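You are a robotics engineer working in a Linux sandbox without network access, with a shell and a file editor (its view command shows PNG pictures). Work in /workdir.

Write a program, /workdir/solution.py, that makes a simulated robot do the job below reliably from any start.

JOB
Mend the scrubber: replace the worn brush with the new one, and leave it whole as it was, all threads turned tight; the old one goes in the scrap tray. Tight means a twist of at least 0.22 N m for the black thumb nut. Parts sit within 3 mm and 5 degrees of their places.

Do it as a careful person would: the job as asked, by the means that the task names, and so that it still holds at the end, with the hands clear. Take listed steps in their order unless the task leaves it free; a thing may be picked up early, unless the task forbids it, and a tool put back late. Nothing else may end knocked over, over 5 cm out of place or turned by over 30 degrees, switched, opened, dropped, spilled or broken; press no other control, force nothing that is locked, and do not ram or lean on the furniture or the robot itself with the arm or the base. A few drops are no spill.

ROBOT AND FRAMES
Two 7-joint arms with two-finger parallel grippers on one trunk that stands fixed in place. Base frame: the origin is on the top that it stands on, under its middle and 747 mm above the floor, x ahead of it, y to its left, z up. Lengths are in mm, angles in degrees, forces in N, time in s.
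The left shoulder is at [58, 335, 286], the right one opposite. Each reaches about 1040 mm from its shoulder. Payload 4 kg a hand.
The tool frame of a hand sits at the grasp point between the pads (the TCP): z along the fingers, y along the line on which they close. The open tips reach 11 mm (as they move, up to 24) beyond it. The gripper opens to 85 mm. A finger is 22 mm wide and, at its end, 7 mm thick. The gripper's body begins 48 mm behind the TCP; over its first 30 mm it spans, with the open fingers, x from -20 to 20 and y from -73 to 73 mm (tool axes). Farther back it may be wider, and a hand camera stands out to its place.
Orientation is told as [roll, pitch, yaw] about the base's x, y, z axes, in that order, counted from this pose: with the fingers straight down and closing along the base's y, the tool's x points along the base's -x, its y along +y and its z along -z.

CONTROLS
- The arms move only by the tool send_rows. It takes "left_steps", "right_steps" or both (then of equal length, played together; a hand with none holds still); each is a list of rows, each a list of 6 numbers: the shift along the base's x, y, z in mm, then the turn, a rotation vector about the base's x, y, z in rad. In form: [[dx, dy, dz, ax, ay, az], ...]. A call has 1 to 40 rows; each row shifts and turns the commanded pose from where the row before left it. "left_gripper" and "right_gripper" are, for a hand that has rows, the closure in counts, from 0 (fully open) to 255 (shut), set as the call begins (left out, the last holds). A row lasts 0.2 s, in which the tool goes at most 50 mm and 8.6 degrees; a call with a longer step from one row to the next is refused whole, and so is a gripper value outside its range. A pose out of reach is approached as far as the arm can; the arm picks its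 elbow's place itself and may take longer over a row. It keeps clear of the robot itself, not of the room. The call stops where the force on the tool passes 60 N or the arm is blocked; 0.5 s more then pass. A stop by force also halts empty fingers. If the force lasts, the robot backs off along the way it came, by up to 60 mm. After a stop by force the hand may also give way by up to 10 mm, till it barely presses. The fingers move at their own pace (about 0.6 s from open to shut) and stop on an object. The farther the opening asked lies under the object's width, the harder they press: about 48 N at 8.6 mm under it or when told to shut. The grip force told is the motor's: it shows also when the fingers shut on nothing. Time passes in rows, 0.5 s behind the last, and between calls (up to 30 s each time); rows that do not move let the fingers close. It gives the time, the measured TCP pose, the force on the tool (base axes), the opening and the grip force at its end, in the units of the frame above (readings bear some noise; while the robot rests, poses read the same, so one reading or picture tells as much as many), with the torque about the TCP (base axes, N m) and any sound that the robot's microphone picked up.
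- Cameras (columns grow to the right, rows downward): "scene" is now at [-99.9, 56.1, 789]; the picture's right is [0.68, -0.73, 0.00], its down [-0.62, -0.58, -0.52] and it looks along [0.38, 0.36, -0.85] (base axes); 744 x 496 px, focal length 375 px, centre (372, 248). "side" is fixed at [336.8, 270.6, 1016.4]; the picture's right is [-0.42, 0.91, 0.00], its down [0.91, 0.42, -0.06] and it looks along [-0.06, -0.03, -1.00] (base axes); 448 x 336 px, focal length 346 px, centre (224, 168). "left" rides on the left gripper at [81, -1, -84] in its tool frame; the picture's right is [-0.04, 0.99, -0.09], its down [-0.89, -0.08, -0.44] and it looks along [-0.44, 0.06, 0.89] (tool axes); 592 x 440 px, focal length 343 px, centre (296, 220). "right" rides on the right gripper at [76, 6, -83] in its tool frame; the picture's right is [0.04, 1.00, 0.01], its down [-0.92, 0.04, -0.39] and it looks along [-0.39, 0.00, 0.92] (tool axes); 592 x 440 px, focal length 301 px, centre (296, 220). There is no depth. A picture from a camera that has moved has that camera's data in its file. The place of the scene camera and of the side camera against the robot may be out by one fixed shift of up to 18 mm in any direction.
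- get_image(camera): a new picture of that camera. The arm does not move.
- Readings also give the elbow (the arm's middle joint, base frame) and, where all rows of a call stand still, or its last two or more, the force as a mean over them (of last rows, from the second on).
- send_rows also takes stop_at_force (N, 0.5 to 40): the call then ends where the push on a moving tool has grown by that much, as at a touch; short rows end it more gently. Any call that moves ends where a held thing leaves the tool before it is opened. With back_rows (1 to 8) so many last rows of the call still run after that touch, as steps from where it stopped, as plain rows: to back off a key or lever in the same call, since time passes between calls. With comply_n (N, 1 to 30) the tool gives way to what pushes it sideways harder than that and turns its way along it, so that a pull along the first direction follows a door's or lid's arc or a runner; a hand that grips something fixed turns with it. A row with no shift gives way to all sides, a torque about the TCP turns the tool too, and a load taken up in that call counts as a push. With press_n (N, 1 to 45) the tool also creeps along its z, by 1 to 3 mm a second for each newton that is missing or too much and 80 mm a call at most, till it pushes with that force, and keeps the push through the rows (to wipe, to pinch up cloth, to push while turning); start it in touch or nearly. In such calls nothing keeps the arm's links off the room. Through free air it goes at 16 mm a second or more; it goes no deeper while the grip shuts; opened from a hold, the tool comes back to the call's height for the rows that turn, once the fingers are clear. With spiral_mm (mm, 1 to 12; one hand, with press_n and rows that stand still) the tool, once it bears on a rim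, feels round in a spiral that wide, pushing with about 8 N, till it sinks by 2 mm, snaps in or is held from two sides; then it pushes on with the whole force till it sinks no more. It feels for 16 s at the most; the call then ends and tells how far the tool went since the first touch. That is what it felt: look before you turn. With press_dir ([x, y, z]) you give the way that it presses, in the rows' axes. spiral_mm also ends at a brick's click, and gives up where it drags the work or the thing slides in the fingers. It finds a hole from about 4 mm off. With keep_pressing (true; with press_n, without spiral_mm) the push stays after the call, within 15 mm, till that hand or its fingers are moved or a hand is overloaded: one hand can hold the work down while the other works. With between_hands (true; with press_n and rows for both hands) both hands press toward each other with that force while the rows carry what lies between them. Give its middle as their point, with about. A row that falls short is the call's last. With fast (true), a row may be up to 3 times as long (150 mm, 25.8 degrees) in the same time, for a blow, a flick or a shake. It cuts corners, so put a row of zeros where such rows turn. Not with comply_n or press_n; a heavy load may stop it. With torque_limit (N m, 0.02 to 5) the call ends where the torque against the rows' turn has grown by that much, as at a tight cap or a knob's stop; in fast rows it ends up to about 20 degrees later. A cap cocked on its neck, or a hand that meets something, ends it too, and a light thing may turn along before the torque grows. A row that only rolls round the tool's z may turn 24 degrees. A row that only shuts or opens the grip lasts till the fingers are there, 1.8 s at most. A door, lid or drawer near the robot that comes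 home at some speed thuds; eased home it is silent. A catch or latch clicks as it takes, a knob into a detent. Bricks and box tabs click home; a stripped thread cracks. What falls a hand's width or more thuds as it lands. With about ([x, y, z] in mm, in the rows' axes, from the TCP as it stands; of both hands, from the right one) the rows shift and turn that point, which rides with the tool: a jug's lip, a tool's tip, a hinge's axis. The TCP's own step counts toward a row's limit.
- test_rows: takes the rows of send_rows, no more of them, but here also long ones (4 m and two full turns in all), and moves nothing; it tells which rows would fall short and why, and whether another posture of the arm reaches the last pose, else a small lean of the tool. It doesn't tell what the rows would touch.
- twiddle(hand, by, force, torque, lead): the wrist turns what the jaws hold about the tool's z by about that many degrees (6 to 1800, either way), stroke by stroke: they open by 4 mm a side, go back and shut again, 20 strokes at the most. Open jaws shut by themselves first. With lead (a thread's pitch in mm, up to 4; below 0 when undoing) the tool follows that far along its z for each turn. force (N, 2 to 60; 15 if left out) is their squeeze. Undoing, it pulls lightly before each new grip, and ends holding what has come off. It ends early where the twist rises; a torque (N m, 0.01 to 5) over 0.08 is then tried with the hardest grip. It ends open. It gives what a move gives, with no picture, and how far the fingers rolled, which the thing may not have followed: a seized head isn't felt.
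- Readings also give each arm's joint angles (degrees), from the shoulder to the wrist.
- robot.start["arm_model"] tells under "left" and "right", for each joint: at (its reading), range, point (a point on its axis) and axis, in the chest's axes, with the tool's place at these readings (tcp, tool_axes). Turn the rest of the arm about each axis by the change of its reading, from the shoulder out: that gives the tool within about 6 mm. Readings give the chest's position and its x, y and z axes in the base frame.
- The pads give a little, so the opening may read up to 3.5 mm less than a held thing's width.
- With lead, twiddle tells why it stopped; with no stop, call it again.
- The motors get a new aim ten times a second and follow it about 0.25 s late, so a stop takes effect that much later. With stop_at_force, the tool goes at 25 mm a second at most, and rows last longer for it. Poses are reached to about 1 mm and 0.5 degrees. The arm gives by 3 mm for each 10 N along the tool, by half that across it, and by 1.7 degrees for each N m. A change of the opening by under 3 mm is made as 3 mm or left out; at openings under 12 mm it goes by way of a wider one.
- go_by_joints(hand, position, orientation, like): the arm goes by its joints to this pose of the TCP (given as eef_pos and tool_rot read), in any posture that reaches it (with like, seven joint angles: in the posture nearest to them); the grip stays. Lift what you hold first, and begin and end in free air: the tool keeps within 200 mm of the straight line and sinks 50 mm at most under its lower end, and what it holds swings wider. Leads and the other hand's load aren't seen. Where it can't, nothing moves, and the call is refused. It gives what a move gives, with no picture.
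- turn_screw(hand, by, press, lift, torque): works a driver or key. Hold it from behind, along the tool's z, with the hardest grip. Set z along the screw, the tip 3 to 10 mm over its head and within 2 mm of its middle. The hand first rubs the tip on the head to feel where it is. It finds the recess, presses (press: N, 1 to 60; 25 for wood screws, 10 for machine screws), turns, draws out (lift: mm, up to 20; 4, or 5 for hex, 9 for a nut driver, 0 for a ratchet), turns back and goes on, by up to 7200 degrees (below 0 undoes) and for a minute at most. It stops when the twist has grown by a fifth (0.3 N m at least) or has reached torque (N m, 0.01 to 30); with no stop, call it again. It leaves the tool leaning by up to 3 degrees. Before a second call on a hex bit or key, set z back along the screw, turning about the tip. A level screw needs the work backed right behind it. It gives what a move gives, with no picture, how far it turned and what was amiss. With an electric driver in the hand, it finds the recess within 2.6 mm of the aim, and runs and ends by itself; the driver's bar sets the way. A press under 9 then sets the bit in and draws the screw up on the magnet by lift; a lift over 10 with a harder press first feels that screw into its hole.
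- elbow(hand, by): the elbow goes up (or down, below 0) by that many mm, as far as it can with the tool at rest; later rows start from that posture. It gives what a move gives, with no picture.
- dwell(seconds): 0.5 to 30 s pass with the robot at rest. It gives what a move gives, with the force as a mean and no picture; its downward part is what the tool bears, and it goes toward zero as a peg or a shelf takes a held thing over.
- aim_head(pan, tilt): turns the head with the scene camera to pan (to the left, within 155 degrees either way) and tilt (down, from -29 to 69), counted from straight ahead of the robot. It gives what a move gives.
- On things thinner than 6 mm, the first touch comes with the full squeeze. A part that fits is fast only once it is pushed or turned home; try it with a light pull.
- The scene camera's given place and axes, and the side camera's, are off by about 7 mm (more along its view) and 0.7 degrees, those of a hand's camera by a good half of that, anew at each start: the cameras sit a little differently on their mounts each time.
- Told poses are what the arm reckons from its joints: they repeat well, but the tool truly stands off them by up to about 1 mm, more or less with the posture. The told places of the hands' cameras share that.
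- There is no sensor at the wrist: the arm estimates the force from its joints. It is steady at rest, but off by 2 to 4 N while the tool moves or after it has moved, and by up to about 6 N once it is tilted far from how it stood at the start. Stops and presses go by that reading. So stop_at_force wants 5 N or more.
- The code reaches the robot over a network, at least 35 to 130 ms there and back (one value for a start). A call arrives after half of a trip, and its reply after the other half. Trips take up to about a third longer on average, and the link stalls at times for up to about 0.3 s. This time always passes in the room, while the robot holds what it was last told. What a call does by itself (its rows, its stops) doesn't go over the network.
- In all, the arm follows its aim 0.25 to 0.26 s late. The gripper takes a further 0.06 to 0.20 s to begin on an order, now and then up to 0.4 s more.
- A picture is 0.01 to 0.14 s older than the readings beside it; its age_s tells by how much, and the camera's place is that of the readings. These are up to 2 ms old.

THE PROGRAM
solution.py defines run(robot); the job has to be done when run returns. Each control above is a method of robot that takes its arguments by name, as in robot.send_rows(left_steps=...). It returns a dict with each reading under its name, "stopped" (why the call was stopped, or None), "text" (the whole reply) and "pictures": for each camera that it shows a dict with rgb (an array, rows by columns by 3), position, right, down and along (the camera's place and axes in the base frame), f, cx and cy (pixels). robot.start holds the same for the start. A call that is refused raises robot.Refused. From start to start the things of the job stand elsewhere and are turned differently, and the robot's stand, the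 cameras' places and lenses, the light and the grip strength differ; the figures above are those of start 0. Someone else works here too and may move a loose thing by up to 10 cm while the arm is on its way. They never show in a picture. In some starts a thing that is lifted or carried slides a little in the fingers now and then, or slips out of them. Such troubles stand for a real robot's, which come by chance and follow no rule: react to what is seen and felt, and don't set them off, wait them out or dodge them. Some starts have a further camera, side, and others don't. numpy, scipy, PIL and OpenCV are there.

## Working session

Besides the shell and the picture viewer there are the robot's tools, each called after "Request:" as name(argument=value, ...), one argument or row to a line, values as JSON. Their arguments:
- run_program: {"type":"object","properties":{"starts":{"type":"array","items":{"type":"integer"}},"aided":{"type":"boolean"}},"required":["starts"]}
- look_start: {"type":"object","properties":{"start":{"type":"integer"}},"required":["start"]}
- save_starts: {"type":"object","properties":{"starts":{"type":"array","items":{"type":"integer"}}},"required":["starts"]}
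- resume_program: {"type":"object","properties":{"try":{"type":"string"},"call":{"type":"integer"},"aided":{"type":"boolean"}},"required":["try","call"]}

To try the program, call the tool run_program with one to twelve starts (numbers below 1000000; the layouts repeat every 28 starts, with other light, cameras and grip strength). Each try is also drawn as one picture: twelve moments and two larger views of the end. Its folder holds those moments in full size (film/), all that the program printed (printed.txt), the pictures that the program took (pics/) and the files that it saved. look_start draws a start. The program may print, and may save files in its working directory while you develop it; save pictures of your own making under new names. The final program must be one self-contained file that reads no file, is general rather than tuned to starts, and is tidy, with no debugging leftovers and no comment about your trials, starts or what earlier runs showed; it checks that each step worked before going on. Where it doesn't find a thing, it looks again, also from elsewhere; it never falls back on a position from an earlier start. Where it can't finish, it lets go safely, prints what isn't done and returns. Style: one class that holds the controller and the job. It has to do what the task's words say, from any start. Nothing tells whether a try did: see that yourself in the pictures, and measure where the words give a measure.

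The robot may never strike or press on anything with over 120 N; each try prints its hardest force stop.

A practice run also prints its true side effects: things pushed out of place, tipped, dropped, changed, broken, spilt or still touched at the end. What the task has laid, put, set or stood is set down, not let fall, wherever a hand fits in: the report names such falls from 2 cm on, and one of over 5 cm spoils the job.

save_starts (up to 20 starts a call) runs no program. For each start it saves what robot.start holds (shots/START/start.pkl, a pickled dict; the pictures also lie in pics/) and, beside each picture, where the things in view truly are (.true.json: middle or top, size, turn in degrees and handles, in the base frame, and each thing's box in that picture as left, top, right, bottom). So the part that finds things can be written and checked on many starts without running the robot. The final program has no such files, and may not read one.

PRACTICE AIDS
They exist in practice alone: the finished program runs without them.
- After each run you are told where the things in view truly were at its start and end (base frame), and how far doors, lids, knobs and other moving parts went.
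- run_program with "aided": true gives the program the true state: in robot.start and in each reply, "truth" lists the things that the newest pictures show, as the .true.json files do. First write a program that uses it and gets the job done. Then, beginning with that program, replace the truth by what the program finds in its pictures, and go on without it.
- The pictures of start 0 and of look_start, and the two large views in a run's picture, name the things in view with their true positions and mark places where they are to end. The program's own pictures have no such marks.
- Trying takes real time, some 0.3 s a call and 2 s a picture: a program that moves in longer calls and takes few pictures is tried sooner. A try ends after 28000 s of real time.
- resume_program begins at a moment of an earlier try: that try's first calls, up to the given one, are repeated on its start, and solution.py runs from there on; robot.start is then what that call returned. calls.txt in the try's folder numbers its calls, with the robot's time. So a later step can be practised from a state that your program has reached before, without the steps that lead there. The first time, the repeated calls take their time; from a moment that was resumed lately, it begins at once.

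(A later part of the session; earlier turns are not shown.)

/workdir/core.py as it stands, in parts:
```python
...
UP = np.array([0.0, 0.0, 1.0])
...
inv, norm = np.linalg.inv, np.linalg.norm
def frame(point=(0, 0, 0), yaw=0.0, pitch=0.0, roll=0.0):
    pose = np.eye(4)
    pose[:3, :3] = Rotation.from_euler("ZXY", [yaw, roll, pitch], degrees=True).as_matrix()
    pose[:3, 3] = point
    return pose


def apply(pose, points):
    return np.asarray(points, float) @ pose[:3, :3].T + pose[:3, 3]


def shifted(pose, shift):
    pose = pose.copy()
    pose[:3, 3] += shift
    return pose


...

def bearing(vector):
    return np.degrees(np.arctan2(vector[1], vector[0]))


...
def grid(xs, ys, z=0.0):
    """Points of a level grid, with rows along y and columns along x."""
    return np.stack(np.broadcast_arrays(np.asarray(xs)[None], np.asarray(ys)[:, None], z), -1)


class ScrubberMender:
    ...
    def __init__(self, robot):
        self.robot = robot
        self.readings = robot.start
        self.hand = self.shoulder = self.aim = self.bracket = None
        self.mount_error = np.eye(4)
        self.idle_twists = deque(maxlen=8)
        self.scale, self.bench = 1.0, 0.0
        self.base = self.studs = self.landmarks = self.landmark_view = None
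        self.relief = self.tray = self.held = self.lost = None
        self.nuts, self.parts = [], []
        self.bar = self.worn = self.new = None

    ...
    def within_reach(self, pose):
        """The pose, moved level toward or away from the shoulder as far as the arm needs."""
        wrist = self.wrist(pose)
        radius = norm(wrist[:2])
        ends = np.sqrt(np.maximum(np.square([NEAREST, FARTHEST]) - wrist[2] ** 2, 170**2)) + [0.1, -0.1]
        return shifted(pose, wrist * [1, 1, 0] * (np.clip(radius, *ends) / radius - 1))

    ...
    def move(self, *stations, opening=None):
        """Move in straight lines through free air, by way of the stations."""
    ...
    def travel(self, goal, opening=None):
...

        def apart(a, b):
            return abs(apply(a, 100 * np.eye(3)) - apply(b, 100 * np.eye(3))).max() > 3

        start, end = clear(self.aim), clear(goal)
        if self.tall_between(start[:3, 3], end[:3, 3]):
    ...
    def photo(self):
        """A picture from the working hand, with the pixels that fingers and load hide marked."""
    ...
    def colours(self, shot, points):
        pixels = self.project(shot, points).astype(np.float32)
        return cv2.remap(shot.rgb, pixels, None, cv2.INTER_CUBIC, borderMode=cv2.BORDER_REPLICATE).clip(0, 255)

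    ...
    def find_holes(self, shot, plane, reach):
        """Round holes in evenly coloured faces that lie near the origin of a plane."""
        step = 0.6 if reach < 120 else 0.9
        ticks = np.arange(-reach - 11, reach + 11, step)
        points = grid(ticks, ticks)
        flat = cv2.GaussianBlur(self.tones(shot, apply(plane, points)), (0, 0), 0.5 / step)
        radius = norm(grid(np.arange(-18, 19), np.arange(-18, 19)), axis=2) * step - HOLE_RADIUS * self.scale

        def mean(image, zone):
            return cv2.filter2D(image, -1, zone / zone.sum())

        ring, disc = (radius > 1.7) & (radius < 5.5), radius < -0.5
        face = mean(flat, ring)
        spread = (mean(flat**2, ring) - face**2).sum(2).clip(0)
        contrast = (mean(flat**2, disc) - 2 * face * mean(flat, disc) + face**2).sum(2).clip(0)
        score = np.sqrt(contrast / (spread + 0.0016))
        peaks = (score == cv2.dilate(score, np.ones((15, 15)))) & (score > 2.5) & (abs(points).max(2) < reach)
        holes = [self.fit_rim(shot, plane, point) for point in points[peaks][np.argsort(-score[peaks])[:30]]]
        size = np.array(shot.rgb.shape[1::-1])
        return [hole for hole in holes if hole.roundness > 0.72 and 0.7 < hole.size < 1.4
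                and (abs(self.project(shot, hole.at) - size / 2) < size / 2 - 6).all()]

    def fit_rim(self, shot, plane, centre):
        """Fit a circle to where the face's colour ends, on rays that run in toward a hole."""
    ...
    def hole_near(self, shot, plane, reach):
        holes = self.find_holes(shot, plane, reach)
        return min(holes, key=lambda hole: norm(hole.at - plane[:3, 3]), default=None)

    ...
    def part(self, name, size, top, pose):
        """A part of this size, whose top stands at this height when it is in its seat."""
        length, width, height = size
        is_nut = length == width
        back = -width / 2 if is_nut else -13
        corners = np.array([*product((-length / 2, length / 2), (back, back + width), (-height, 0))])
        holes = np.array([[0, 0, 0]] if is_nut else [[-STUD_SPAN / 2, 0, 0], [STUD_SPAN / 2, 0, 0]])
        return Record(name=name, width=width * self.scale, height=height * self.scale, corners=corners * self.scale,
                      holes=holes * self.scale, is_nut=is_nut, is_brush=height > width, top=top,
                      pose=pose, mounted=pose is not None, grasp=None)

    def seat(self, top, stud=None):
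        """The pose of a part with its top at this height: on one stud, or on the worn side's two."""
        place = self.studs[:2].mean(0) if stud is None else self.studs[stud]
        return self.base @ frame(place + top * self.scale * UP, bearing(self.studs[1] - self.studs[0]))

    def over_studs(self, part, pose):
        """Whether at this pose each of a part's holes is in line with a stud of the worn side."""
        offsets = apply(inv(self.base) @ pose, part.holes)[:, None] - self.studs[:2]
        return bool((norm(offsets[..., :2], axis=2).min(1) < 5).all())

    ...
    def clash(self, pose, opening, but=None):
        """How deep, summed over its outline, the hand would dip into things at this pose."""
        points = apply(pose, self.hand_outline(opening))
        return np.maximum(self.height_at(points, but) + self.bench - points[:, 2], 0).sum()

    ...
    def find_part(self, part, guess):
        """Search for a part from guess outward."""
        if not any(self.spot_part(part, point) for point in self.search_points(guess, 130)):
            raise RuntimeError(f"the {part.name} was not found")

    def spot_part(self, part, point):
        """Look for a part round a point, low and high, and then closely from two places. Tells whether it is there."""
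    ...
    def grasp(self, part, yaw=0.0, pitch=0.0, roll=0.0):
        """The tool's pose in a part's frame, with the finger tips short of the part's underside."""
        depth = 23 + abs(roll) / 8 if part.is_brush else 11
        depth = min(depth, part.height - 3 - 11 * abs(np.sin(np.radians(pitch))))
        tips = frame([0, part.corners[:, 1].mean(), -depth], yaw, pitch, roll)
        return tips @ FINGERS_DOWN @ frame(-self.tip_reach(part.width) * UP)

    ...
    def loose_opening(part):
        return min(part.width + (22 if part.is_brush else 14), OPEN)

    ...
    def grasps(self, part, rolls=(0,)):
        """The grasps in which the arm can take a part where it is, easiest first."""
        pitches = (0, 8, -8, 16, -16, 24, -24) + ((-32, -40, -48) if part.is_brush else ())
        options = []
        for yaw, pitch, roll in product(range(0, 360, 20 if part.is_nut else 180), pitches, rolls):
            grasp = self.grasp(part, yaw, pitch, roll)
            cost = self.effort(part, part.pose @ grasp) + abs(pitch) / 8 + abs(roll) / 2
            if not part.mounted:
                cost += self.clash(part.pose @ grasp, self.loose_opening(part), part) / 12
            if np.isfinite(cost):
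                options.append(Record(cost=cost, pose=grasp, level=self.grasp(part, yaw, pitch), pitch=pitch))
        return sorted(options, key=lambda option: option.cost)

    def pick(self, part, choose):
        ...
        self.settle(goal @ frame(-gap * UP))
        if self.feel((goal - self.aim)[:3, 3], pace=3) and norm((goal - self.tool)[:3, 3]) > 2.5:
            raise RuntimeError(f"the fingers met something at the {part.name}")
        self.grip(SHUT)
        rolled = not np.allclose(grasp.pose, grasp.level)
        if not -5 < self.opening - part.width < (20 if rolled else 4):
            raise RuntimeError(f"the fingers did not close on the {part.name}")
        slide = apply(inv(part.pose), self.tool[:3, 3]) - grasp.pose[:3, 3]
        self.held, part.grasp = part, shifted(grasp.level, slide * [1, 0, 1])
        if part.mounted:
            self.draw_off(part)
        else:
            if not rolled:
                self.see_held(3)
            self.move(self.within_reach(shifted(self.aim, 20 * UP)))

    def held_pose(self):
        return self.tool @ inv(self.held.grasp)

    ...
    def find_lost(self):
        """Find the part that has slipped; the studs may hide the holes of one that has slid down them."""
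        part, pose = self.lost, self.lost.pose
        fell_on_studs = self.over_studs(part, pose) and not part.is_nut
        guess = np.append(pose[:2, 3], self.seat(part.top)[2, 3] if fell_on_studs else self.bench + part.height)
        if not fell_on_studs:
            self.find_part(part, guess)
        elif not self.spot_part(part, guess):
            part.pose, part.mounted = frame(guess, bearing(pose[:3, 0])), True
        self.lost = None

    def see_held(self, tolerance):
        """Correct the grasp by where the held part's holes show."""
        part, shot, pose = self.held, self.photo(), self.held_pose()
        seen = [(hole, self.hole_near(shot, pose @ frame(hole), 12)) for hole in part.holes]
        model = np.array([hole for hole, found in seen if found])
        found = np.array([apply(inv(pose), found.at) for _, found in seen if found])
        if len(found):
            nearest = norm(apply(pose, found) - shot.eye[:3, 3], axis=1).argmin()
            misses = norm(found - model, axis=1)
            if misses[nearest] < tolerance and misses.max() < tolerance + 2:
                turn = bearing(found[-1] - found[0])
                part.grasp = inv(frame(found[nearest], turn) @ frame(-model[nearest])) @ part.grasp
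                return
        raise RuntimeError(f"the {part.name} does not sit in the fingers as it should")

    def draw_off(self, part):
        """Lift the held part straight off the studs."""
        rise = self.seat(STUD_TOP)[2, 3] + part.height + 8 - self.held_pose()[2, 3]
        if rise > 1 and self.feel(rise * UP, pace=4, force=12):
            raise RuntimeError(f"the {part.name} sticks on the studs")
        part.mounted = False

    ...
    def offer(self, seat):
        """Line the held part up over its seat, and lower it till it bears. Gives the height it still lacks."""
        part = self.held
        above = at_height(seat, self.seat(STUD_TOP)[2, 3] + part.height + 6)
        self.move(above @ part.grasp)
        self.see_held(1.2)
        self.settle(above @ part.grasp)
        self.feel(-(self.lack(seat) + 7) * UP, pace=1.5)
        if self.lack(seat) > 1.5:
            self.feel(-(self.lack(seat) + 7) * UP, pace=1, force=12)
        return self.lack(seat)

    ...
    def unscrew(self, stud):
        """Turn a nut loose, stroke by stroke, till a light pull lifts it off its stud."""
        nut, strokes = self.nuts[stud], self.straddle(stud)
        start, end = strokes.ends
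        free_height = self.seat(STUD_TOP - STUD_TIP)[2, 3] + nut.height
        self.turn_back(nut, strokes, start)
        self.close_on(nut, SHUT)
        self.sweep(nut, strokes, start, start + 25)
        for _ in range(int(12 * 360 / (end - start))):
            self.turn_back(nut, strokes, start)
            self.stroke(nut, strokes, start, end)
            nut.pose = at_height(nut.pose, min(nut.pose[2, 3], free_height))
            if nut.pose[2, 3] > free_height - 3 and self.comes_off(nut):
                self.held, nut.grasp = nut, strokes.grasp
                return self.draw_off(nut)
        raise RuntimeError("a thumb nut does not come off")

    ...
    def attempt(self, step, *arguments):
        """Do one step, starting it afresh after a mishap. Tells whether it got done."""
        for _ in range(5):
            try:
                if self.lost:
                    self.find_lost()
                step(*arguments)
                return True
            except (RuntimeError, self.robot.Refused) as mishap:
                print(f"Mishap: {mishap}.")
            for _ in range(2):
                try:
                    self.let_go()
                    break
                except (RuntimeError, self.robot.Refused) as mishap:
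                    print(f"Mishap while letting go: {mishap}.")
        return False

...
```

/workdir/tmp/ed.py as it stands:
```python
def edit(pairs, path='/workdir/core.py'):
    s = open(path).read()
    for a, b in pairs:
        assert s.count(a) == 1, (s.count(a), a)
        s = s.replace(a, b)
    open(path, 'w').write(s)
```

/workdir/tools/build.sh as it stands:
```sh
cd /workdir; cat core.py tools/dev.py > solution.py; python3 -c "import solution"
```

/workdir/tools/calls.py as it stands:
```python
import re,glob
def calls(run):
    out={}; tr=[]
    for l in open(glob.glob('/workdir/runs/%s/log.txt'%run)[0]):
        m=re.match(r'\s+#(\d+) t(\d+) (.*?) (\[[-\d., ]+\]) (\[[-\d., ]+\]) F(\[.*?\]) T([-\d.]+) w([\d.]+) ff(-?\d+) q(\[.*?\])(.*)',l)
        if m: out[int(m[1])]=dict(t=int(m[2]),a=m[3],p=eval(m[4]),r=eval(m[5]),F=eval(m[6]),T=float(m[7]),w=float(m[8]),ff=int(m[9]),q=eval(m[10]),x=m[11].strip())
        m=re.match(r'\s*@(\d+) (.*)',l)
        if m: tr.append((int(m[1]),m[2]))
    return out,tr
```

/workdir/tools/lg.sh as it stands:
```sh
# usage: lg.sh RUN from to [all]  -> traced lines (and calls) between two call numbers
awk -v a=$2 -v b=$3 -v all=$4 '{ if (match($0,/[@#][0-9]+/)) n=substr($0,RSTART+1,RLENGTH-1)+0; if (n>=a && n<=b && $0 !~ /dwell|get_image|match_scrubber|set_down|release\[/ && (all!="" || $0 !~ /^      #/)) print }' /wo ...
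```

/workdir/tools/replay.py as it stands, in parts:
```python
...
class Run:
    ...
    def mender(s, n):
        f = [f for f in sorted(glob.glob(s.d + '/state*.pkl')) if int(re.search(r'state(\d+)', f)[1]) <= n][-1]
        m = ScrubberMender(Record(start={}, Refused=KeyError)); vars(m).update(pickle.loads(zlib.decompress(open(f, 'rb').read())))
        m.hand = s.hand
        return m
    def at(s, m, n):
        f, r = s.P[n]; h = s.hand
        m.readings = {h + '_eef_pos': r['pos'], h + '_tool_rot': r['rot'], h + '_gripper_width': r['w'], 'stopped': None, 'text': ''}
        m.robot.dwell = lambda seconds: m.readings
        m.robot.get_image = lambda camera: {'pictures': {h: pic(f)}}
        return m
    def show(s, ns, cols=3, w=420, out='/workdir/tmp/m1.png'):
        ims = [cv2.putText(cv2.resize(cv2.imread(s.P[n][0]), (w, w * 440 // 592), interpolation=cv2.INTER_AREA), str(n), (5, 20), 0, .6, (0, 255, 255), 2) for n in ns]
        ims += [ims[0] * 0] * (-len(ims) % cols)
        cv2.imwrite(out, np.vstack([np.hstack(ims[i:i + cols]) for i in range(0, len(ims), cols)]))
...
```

```bash
cd /workdir && cat > tmp/t7.py <<'E'
import sys; sys.path.insert(0,'/workdir/tools')
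from replay import *
ims=[]
for run,ns in (('019_start49',(396,421,447)),('015_start35',(362,393)),('015_start70',(472,))):
  r=Run(run)
  for n in ns:
    m=r.mender(n); r.at(m,n); m.lost=None
    part=m.nuts[0]; part.grasp=m.grasp(part,0); m.held=part
    shot=m.photo(); pose=m.held_pose()
    h=m.hole_near(shot,pose,12); f=m.fit_rim(shot,pose,np.zeros(3))
    print(run,n,h and (apply(inv(pose),h.at),round(h.size,2),round(h.roundness,2)),'| fit',apply(inv(pose),f.at),round(f.size,2),round(f.roundness,2))
    t=np.arange(-20,20,.2); c=m.colours(shot,apply(pose,grid(t,t))); print('  hole',c[95:105,95:105].mean((0,1)),'face',c[95:105,135:145].mean((0,1)),c[95:105,135:145].std((0,1)))
    ims.append((c*3).clip(0,255)[...,::-1])
cv2.imwrite('/workdir/tmp/m1.png',np.hstack(ims))
E
python3 tmp/t7.py; python3 tools/replay.py 019_start53 3 400 289-302 2>&1; cp tmp/m1.png tmp/m2.png; python3 tmp/t7.py >/dev/null
```

```text
019_start49 396 None | fit [ 0.66 -0.3   0.  ] 1.0 0.73
  hole [0.95 1.08 1.3 ] face [7.95 7.   7.4 ] [1.18 1.24 1.12]
019_start49 421 None | fit [ 0.55 -0.    0.  ] 0.99 0.85
  hole [0.69 0.77 0.71] face [6.42 5.27 5.71] [1.19 0.95 1.55]
019_start49 447 None | fit [ 0.75 -0.17  0.  ] 0.99 0.88
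  hole [0.93 0.88 0.6 ] face [5.71 4.51 4.73] [1.31 1.25 1.18]
015_start35 362 None | fit [ 0.04  0.01 -0.  ] 1.06 0.6
  hole [0.26 0.47 0.47] face [70.19 75.22 78.09] [1.06 1.09 1.06]
015_start35 393 None | fit [ 0.59 -0.15  0.  ] 1.14 0.52
  hole [1.51 1.63 1.75] face [63.12 67.49 70.74] [5.71 5.85 5.92]
015_start70 472 None | fit [0.12 0.44 0.  ] 1.71 0.44
  hole [0.14 0.18 0.16] face [0.31 0.28 0.35] [0.39 0.36 0.41][ WARN:0@0.481] global loadsave.cpp:1063 imwrite_ Unsupported depth image for selected encoder is fallbacked to CV_8U.
[ WARN:0@0.357] global loadsave.cpp:1063 imwrite_ Unsupported depth image for selected encoder is fallbacked to CV_8U.
```

View /workdir/tmp/m1.png

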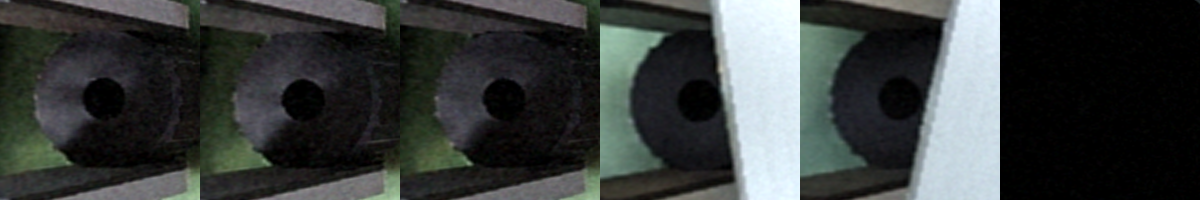

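View /workdir/tmp/m2.png

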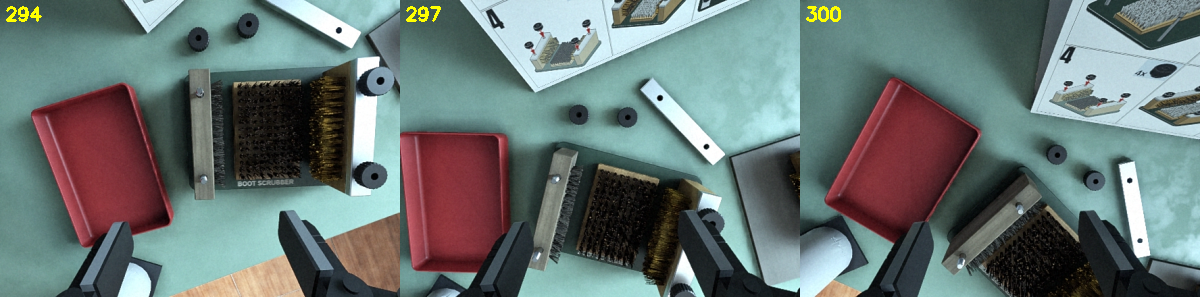

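```bash
cd /workdir && cat > tmp/t8.py <<'E'
import sys,glob; sys.path.insert(0,'/workdir/tools')
from replay import *
from calls import calls
out=[]
for d in sorted(glob.glob('/workdir/runs/01[689]_*')):
    run=d.split('/')[-1]; r=Run(run); C,tr=calls(run); m=r.mender(100); m.lost=None
    n0=[n for n,t in tr if t.startswith('Done: fit the clamp')]
    if not n0: continue
    for n in sorted(r.P):
        if n<n0[0] or r.P[n][1]['w']>36 or r.P[n][1]['w']<20: continue
        r.at(m,n); part=m.nuts[0]; t=m.tool; pitch=np.degrees(np.arcsin(-t[2,0]))
        part.grasp=m.grasp(part,0,round(pitch/8)*8); m.held=part
        shot=m.photo(); pose=m.held_pose()
        h=m.hole_near(shot,pose,12); f=m.fit_rim(shot,pose,np.zeros(3))
        a=np.linspace(0,6.28,24); c=m.colours(shot,apply(pose,np.stack([8*np.cos(a),8*np.sin(a),0*a],1)[None])).mean(2)
        out.append((round(float(np.median(c))),run[2:].replace('start',''),n,round(t[2,3]),h and round(float(h.roundness),2),round(float(f.roundness),2)))
out.sort(); print(len(out)); print(*out[:14],sep='\n'); print([o for o in out[14:] if not o[4] or o[4]<.85])
E
python3 tmp/t8.py; python3 tools/replay.py 019_start49 3 400 391 396
```

```text
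147
(9, '9_49', 497, 29, None, 0.77)
(11, '9_49', 447, 29, None, 0.88)
(11, '9_49', 472, 29, None, 0.85)
(11, '9_57', 585, 21, None, 1.0)
(13, '9_49', 396, 28, None, 0.73)
(14, '6_41', 406, 29, 1.0, 1.0)
(14, '6_55', 654, 27, 0.98, 0.98)
(14, '9_45', 502, 30, 1.0, 1.0)
(14, '9_49', 421, 29, None, 0.85)
(15, '6_40', 1117, 23, 1.0, 1.0)
(15, '6_41', 478, 29, 1.0, 1.0)
(15, '6_54', 771, 22, 1.0, 1.0)
(16, '6_55', 351, 27, 1.0, 1.0)
(17, '6_54', 411, 22, 1.0, 1.0)
[(45, '6_54', 804, 269, None, 0.21), (95, '6_54', 829, 269, None, 0.5)]
```

View /workdir/tmp/m1.png

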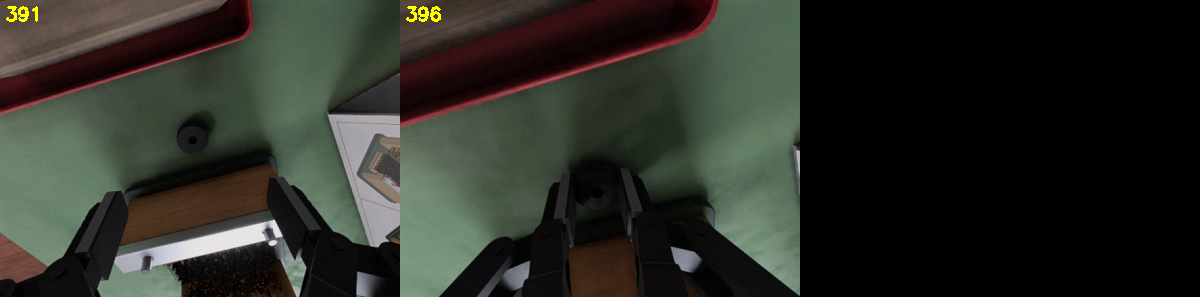

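```bash
cd /workdir && for s in 50 51; do for n in $(grep "Mishap" runs/019_start$s/log.txt | grep -o "^@[0-9]*" | tr -d @); do W=170 sh tools/lg.sh 019_start$s $((n-2)) $n 1 | sed 's/ q\[[-0-9,]*\]//' | grep -v "pick\["; W=170 sh tools/lg.sh 019_start$s $n $((n+45)) | grep "find_part" | head -1; done; done
```

```text
@365 see_held[3] ->  moved<-0.3 0.2 0.0 y0.2>
#366 t673 [2] [607.6,-346.9,36.7] [0.0,-0.1,159.7] F[0.0,-0.3,0.0] T0.08 w0.0 ff65 ['row 2: the held thing left the tool']
@366 Mishap: the clamp bar slipped out of the fingers.
@382 find_part[clamp bar<608.2 -347.3 20.6 y159.9 t0.1>,[ 608.22 -347.33    0.01]] ->  clamp bar<609.4 -347.3 0.6 y163.2>
@329 see_held[3] ->  moved<0.2 -0.1 -0.0 y-0.1>
#330 t586 [2] [745.1,-645.8,75.8] [-0.1,16.0,-152.1] F[-2.6,0.2,0.2] T0.01 w51.2 ff68 
@330 best_place[new brush<743.5 -632.2 58.9 y-152.2>,.,<5.5 13.0 -2.5 y-179.9 t16.0>,<0.0 12.8 -2.2 y180.0>] -> <336.7 -140.9 50.9 y-40.0> 
#331 t587 [5] [736.7,-641.7,171.2] [-0.1,16.0,-152.1] F[-2.8,-0.7,1.0] T0.0 w10.9 ff3 ['heard: thud','row 5: the held thing left the tool']
@331 Mishap: the new brush slipped out of the fingers.
@345 find_part[new brush<735.5 -627.7 173.8 y-152.1 t0.1>,[ 735.46 -627.67   50.92]] ->  new brush<731.6 -630.7 59.5 y-150.2>
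#387 t668 [35,3] [345.1,-130.9,80.8] [0.1,-0.2,-40.1] F[-3.4,0.8,2.0] T0.05 w73.3 ff0 
#388 t671 [6.0,11] [346.0,-129.8,65.2] [0.3,-0.2,-40.1] F[-3.3,0.5,3.7] T0.08 w73.6 ff1 ['row 9']
#389 t672 [6.0,6] [345.9,-129.2,64.7] [0.5,0.1,-40.0] F[-3.7,1.1,2.7] T0.03 w73.6 ff0 ['row 4']
@389 Mishap: the fingers met something at the new brush.
@414 find_part[new brush<337.2 -140.3 51.2 y-40.1>,[ 337.23 -140.29   51.24]] ->  new brush<413.5 -120.6 52.5 y-38.7>
```

```bash
cd /workdir && cat > tmp/e27.py <<'E'
from ed import edit
s=open('/workdir/core.py').read()
a=s.index('    def see_held'); b=s.index('    def draw_off')
edit([
(s[a:b],'''    def see_held(self):
        """Correct the grasp by where the held part's holes show; once seen, they must stay. Tells whether any showed."""
        part, shot, pose = self.held, self.photo(), self.held_pose()
        seen = [(hole, self.hole_near(shot, pose @ frame(hole), 12)) for hole in part.holes]
        model = np.array([hole for hole, found in seen if found])
        found = np.array([apply(inv(pose), found.at) for _, found in seen if found])
        if not len(found):
            return False
        nearest = norm(apply(pose, found) - shot.eye[:3, 3], axis=1).argmin()
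        misses, tolerance = norm(found - model, axis=1), 1.2 if part.seen_held else 3.0
        if misses[nearest] > tolerance or misses.max() > tolerance + 2:
            raise RuntimeError(f"the {part.name} does not sit in the fingers as it should")
        part.grasp = inv(frame(found[nearest], bearing(found[-1] - found[0])) @ frame(-model[nearest])) @ part.grasp
        part.seen_held = True
        return True

'''),
('pose=pose, mounted=pose is not None, grasp=None)','pose=pose, mounted=pose is not None, grasp=None, seen_held=False)'),
('''        self.held, part.grasp = part, shifted(grasp.level, slide * [1, 0, 1])
''','''        self.hold(part, shifted(grasp.level, slide * [1, 0, 1]))
'''),
('self.see_held(3)','self.see_held()'),
('''    def held_pose(self):''','''    def hold(self, part, grasp):
        self.held, part.grasp, part.seen_held = part, grasp, False

    def held_pose(self):'''),
('''                self.held, nut.grasp = nut, strokes.grasp
                return self.draw_off(nut)''','''                self.hold(nut, strokes.grasp)
                return self.draw_off(nut)'''),
('''                self.held, nut.grasp = nut, strokes.grasp
                self.draw_off(nut)''','''                self.hold(nut, strokes.grasp)
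                self.draw_off(nut)'''),
('''        self.see_held(1.2)
''','''        if not self.see_held():
            self.move(self.within_reach(shifted(self.aim, 60 * UP)))
            if not self.see_held():
                raise RuntimeError(f"the {part.name} does not show between the fingers")
'''),
('''        holes = [self.fit_rim(shot, plane, point) for point in points[peaks][np.argsort(-score[peaks])[:30]]]
''','''        guesses = [*points[peaks][np.argsort(-score[peaks])[:30]]] + [np.zeros(3)] * (reach < 16)
        holes = [self.fit_rim(shot, plane, point) for point in guesses]
'''),
('''        part, pose = self.lost, self.lost.pose
        fell_on_studs = self.over_studs(part, pose) and not part.is_nut
        guess = np.append(pose[:2, 3], self.seat(part.top)[2, 3] if fell_on_studs else self.bench + part.height)
        if not fell_on_studs:
            self.find_part(part, guess)
        elif not self.spot_part(part, guess):
            part.pose, part.mounted = frame(guess, bearing(pose[:3, 0])), True
        self.lost = None
''','''        part, seat = self.lost, self.seat(self.lost.top)
        if part.is_nut or not (part.mounted or self.over_studs(part, part.pose)):
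            self.find_part(part, np.append(part.pose[:2, 3], self.bench + part.height))
        elif not self.spot_part(part, seat[:3, 3]):
            part.pose, part.mounted = seat, True
        self.lost = None
'''),
('''        def apart(a, b):
            return abs(apply(a, 100 * np.eye(3)) - apply(b, 100 * np.eye(3))).max() > 3

''',''),
('''def bearing(vector):''','''def apart(pose, other, tolerance=3.0):
    """Whether two poses put some point within 100 mm of them this far apart."""
    return abs(apply(pose, 100 * np.eye(3)) - apply(other, 100 * np.eye(3))).max() > tolerance


def bearing(vector):'''),
('''            if not part.mounted:
                cost += self.clash(part.pose @ grasp, self.loose_opening(part), part) / 12
''','''            if not part.mounted:
                cost += self.clash(part.pose @ grasp, self.loose_opening(part), part) / 12
                cost += sum(not apart(part.pose @ grasp, spot, 60) for spot in self.mishap_spots) / 2
'''),
('self.nuts, self.parts = [], []','self.nuts, self.parts, self.mishap_spots = [], [], []'),
('''                print(f"Mishap: {mishap}.")
''','''                print(f"Mishap: {mishap}.")
                self.mishap_spots.append(self.tool)
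'''),
])
E
cd tmp && python3 e27.py && cd .. && sh tools/build.sh && python3 - <<'E'
import sys; sys.path.insert(0,'/workdir/tools')
from replay import *
r=Run('019_start51'); ns=[n for n in r.P if 335<n<346]; print(ns)
r.show(ns[:2]+[n for n in r.P if 380<n<388],3,400)
E
```

```text
[337, 342, 345]
```

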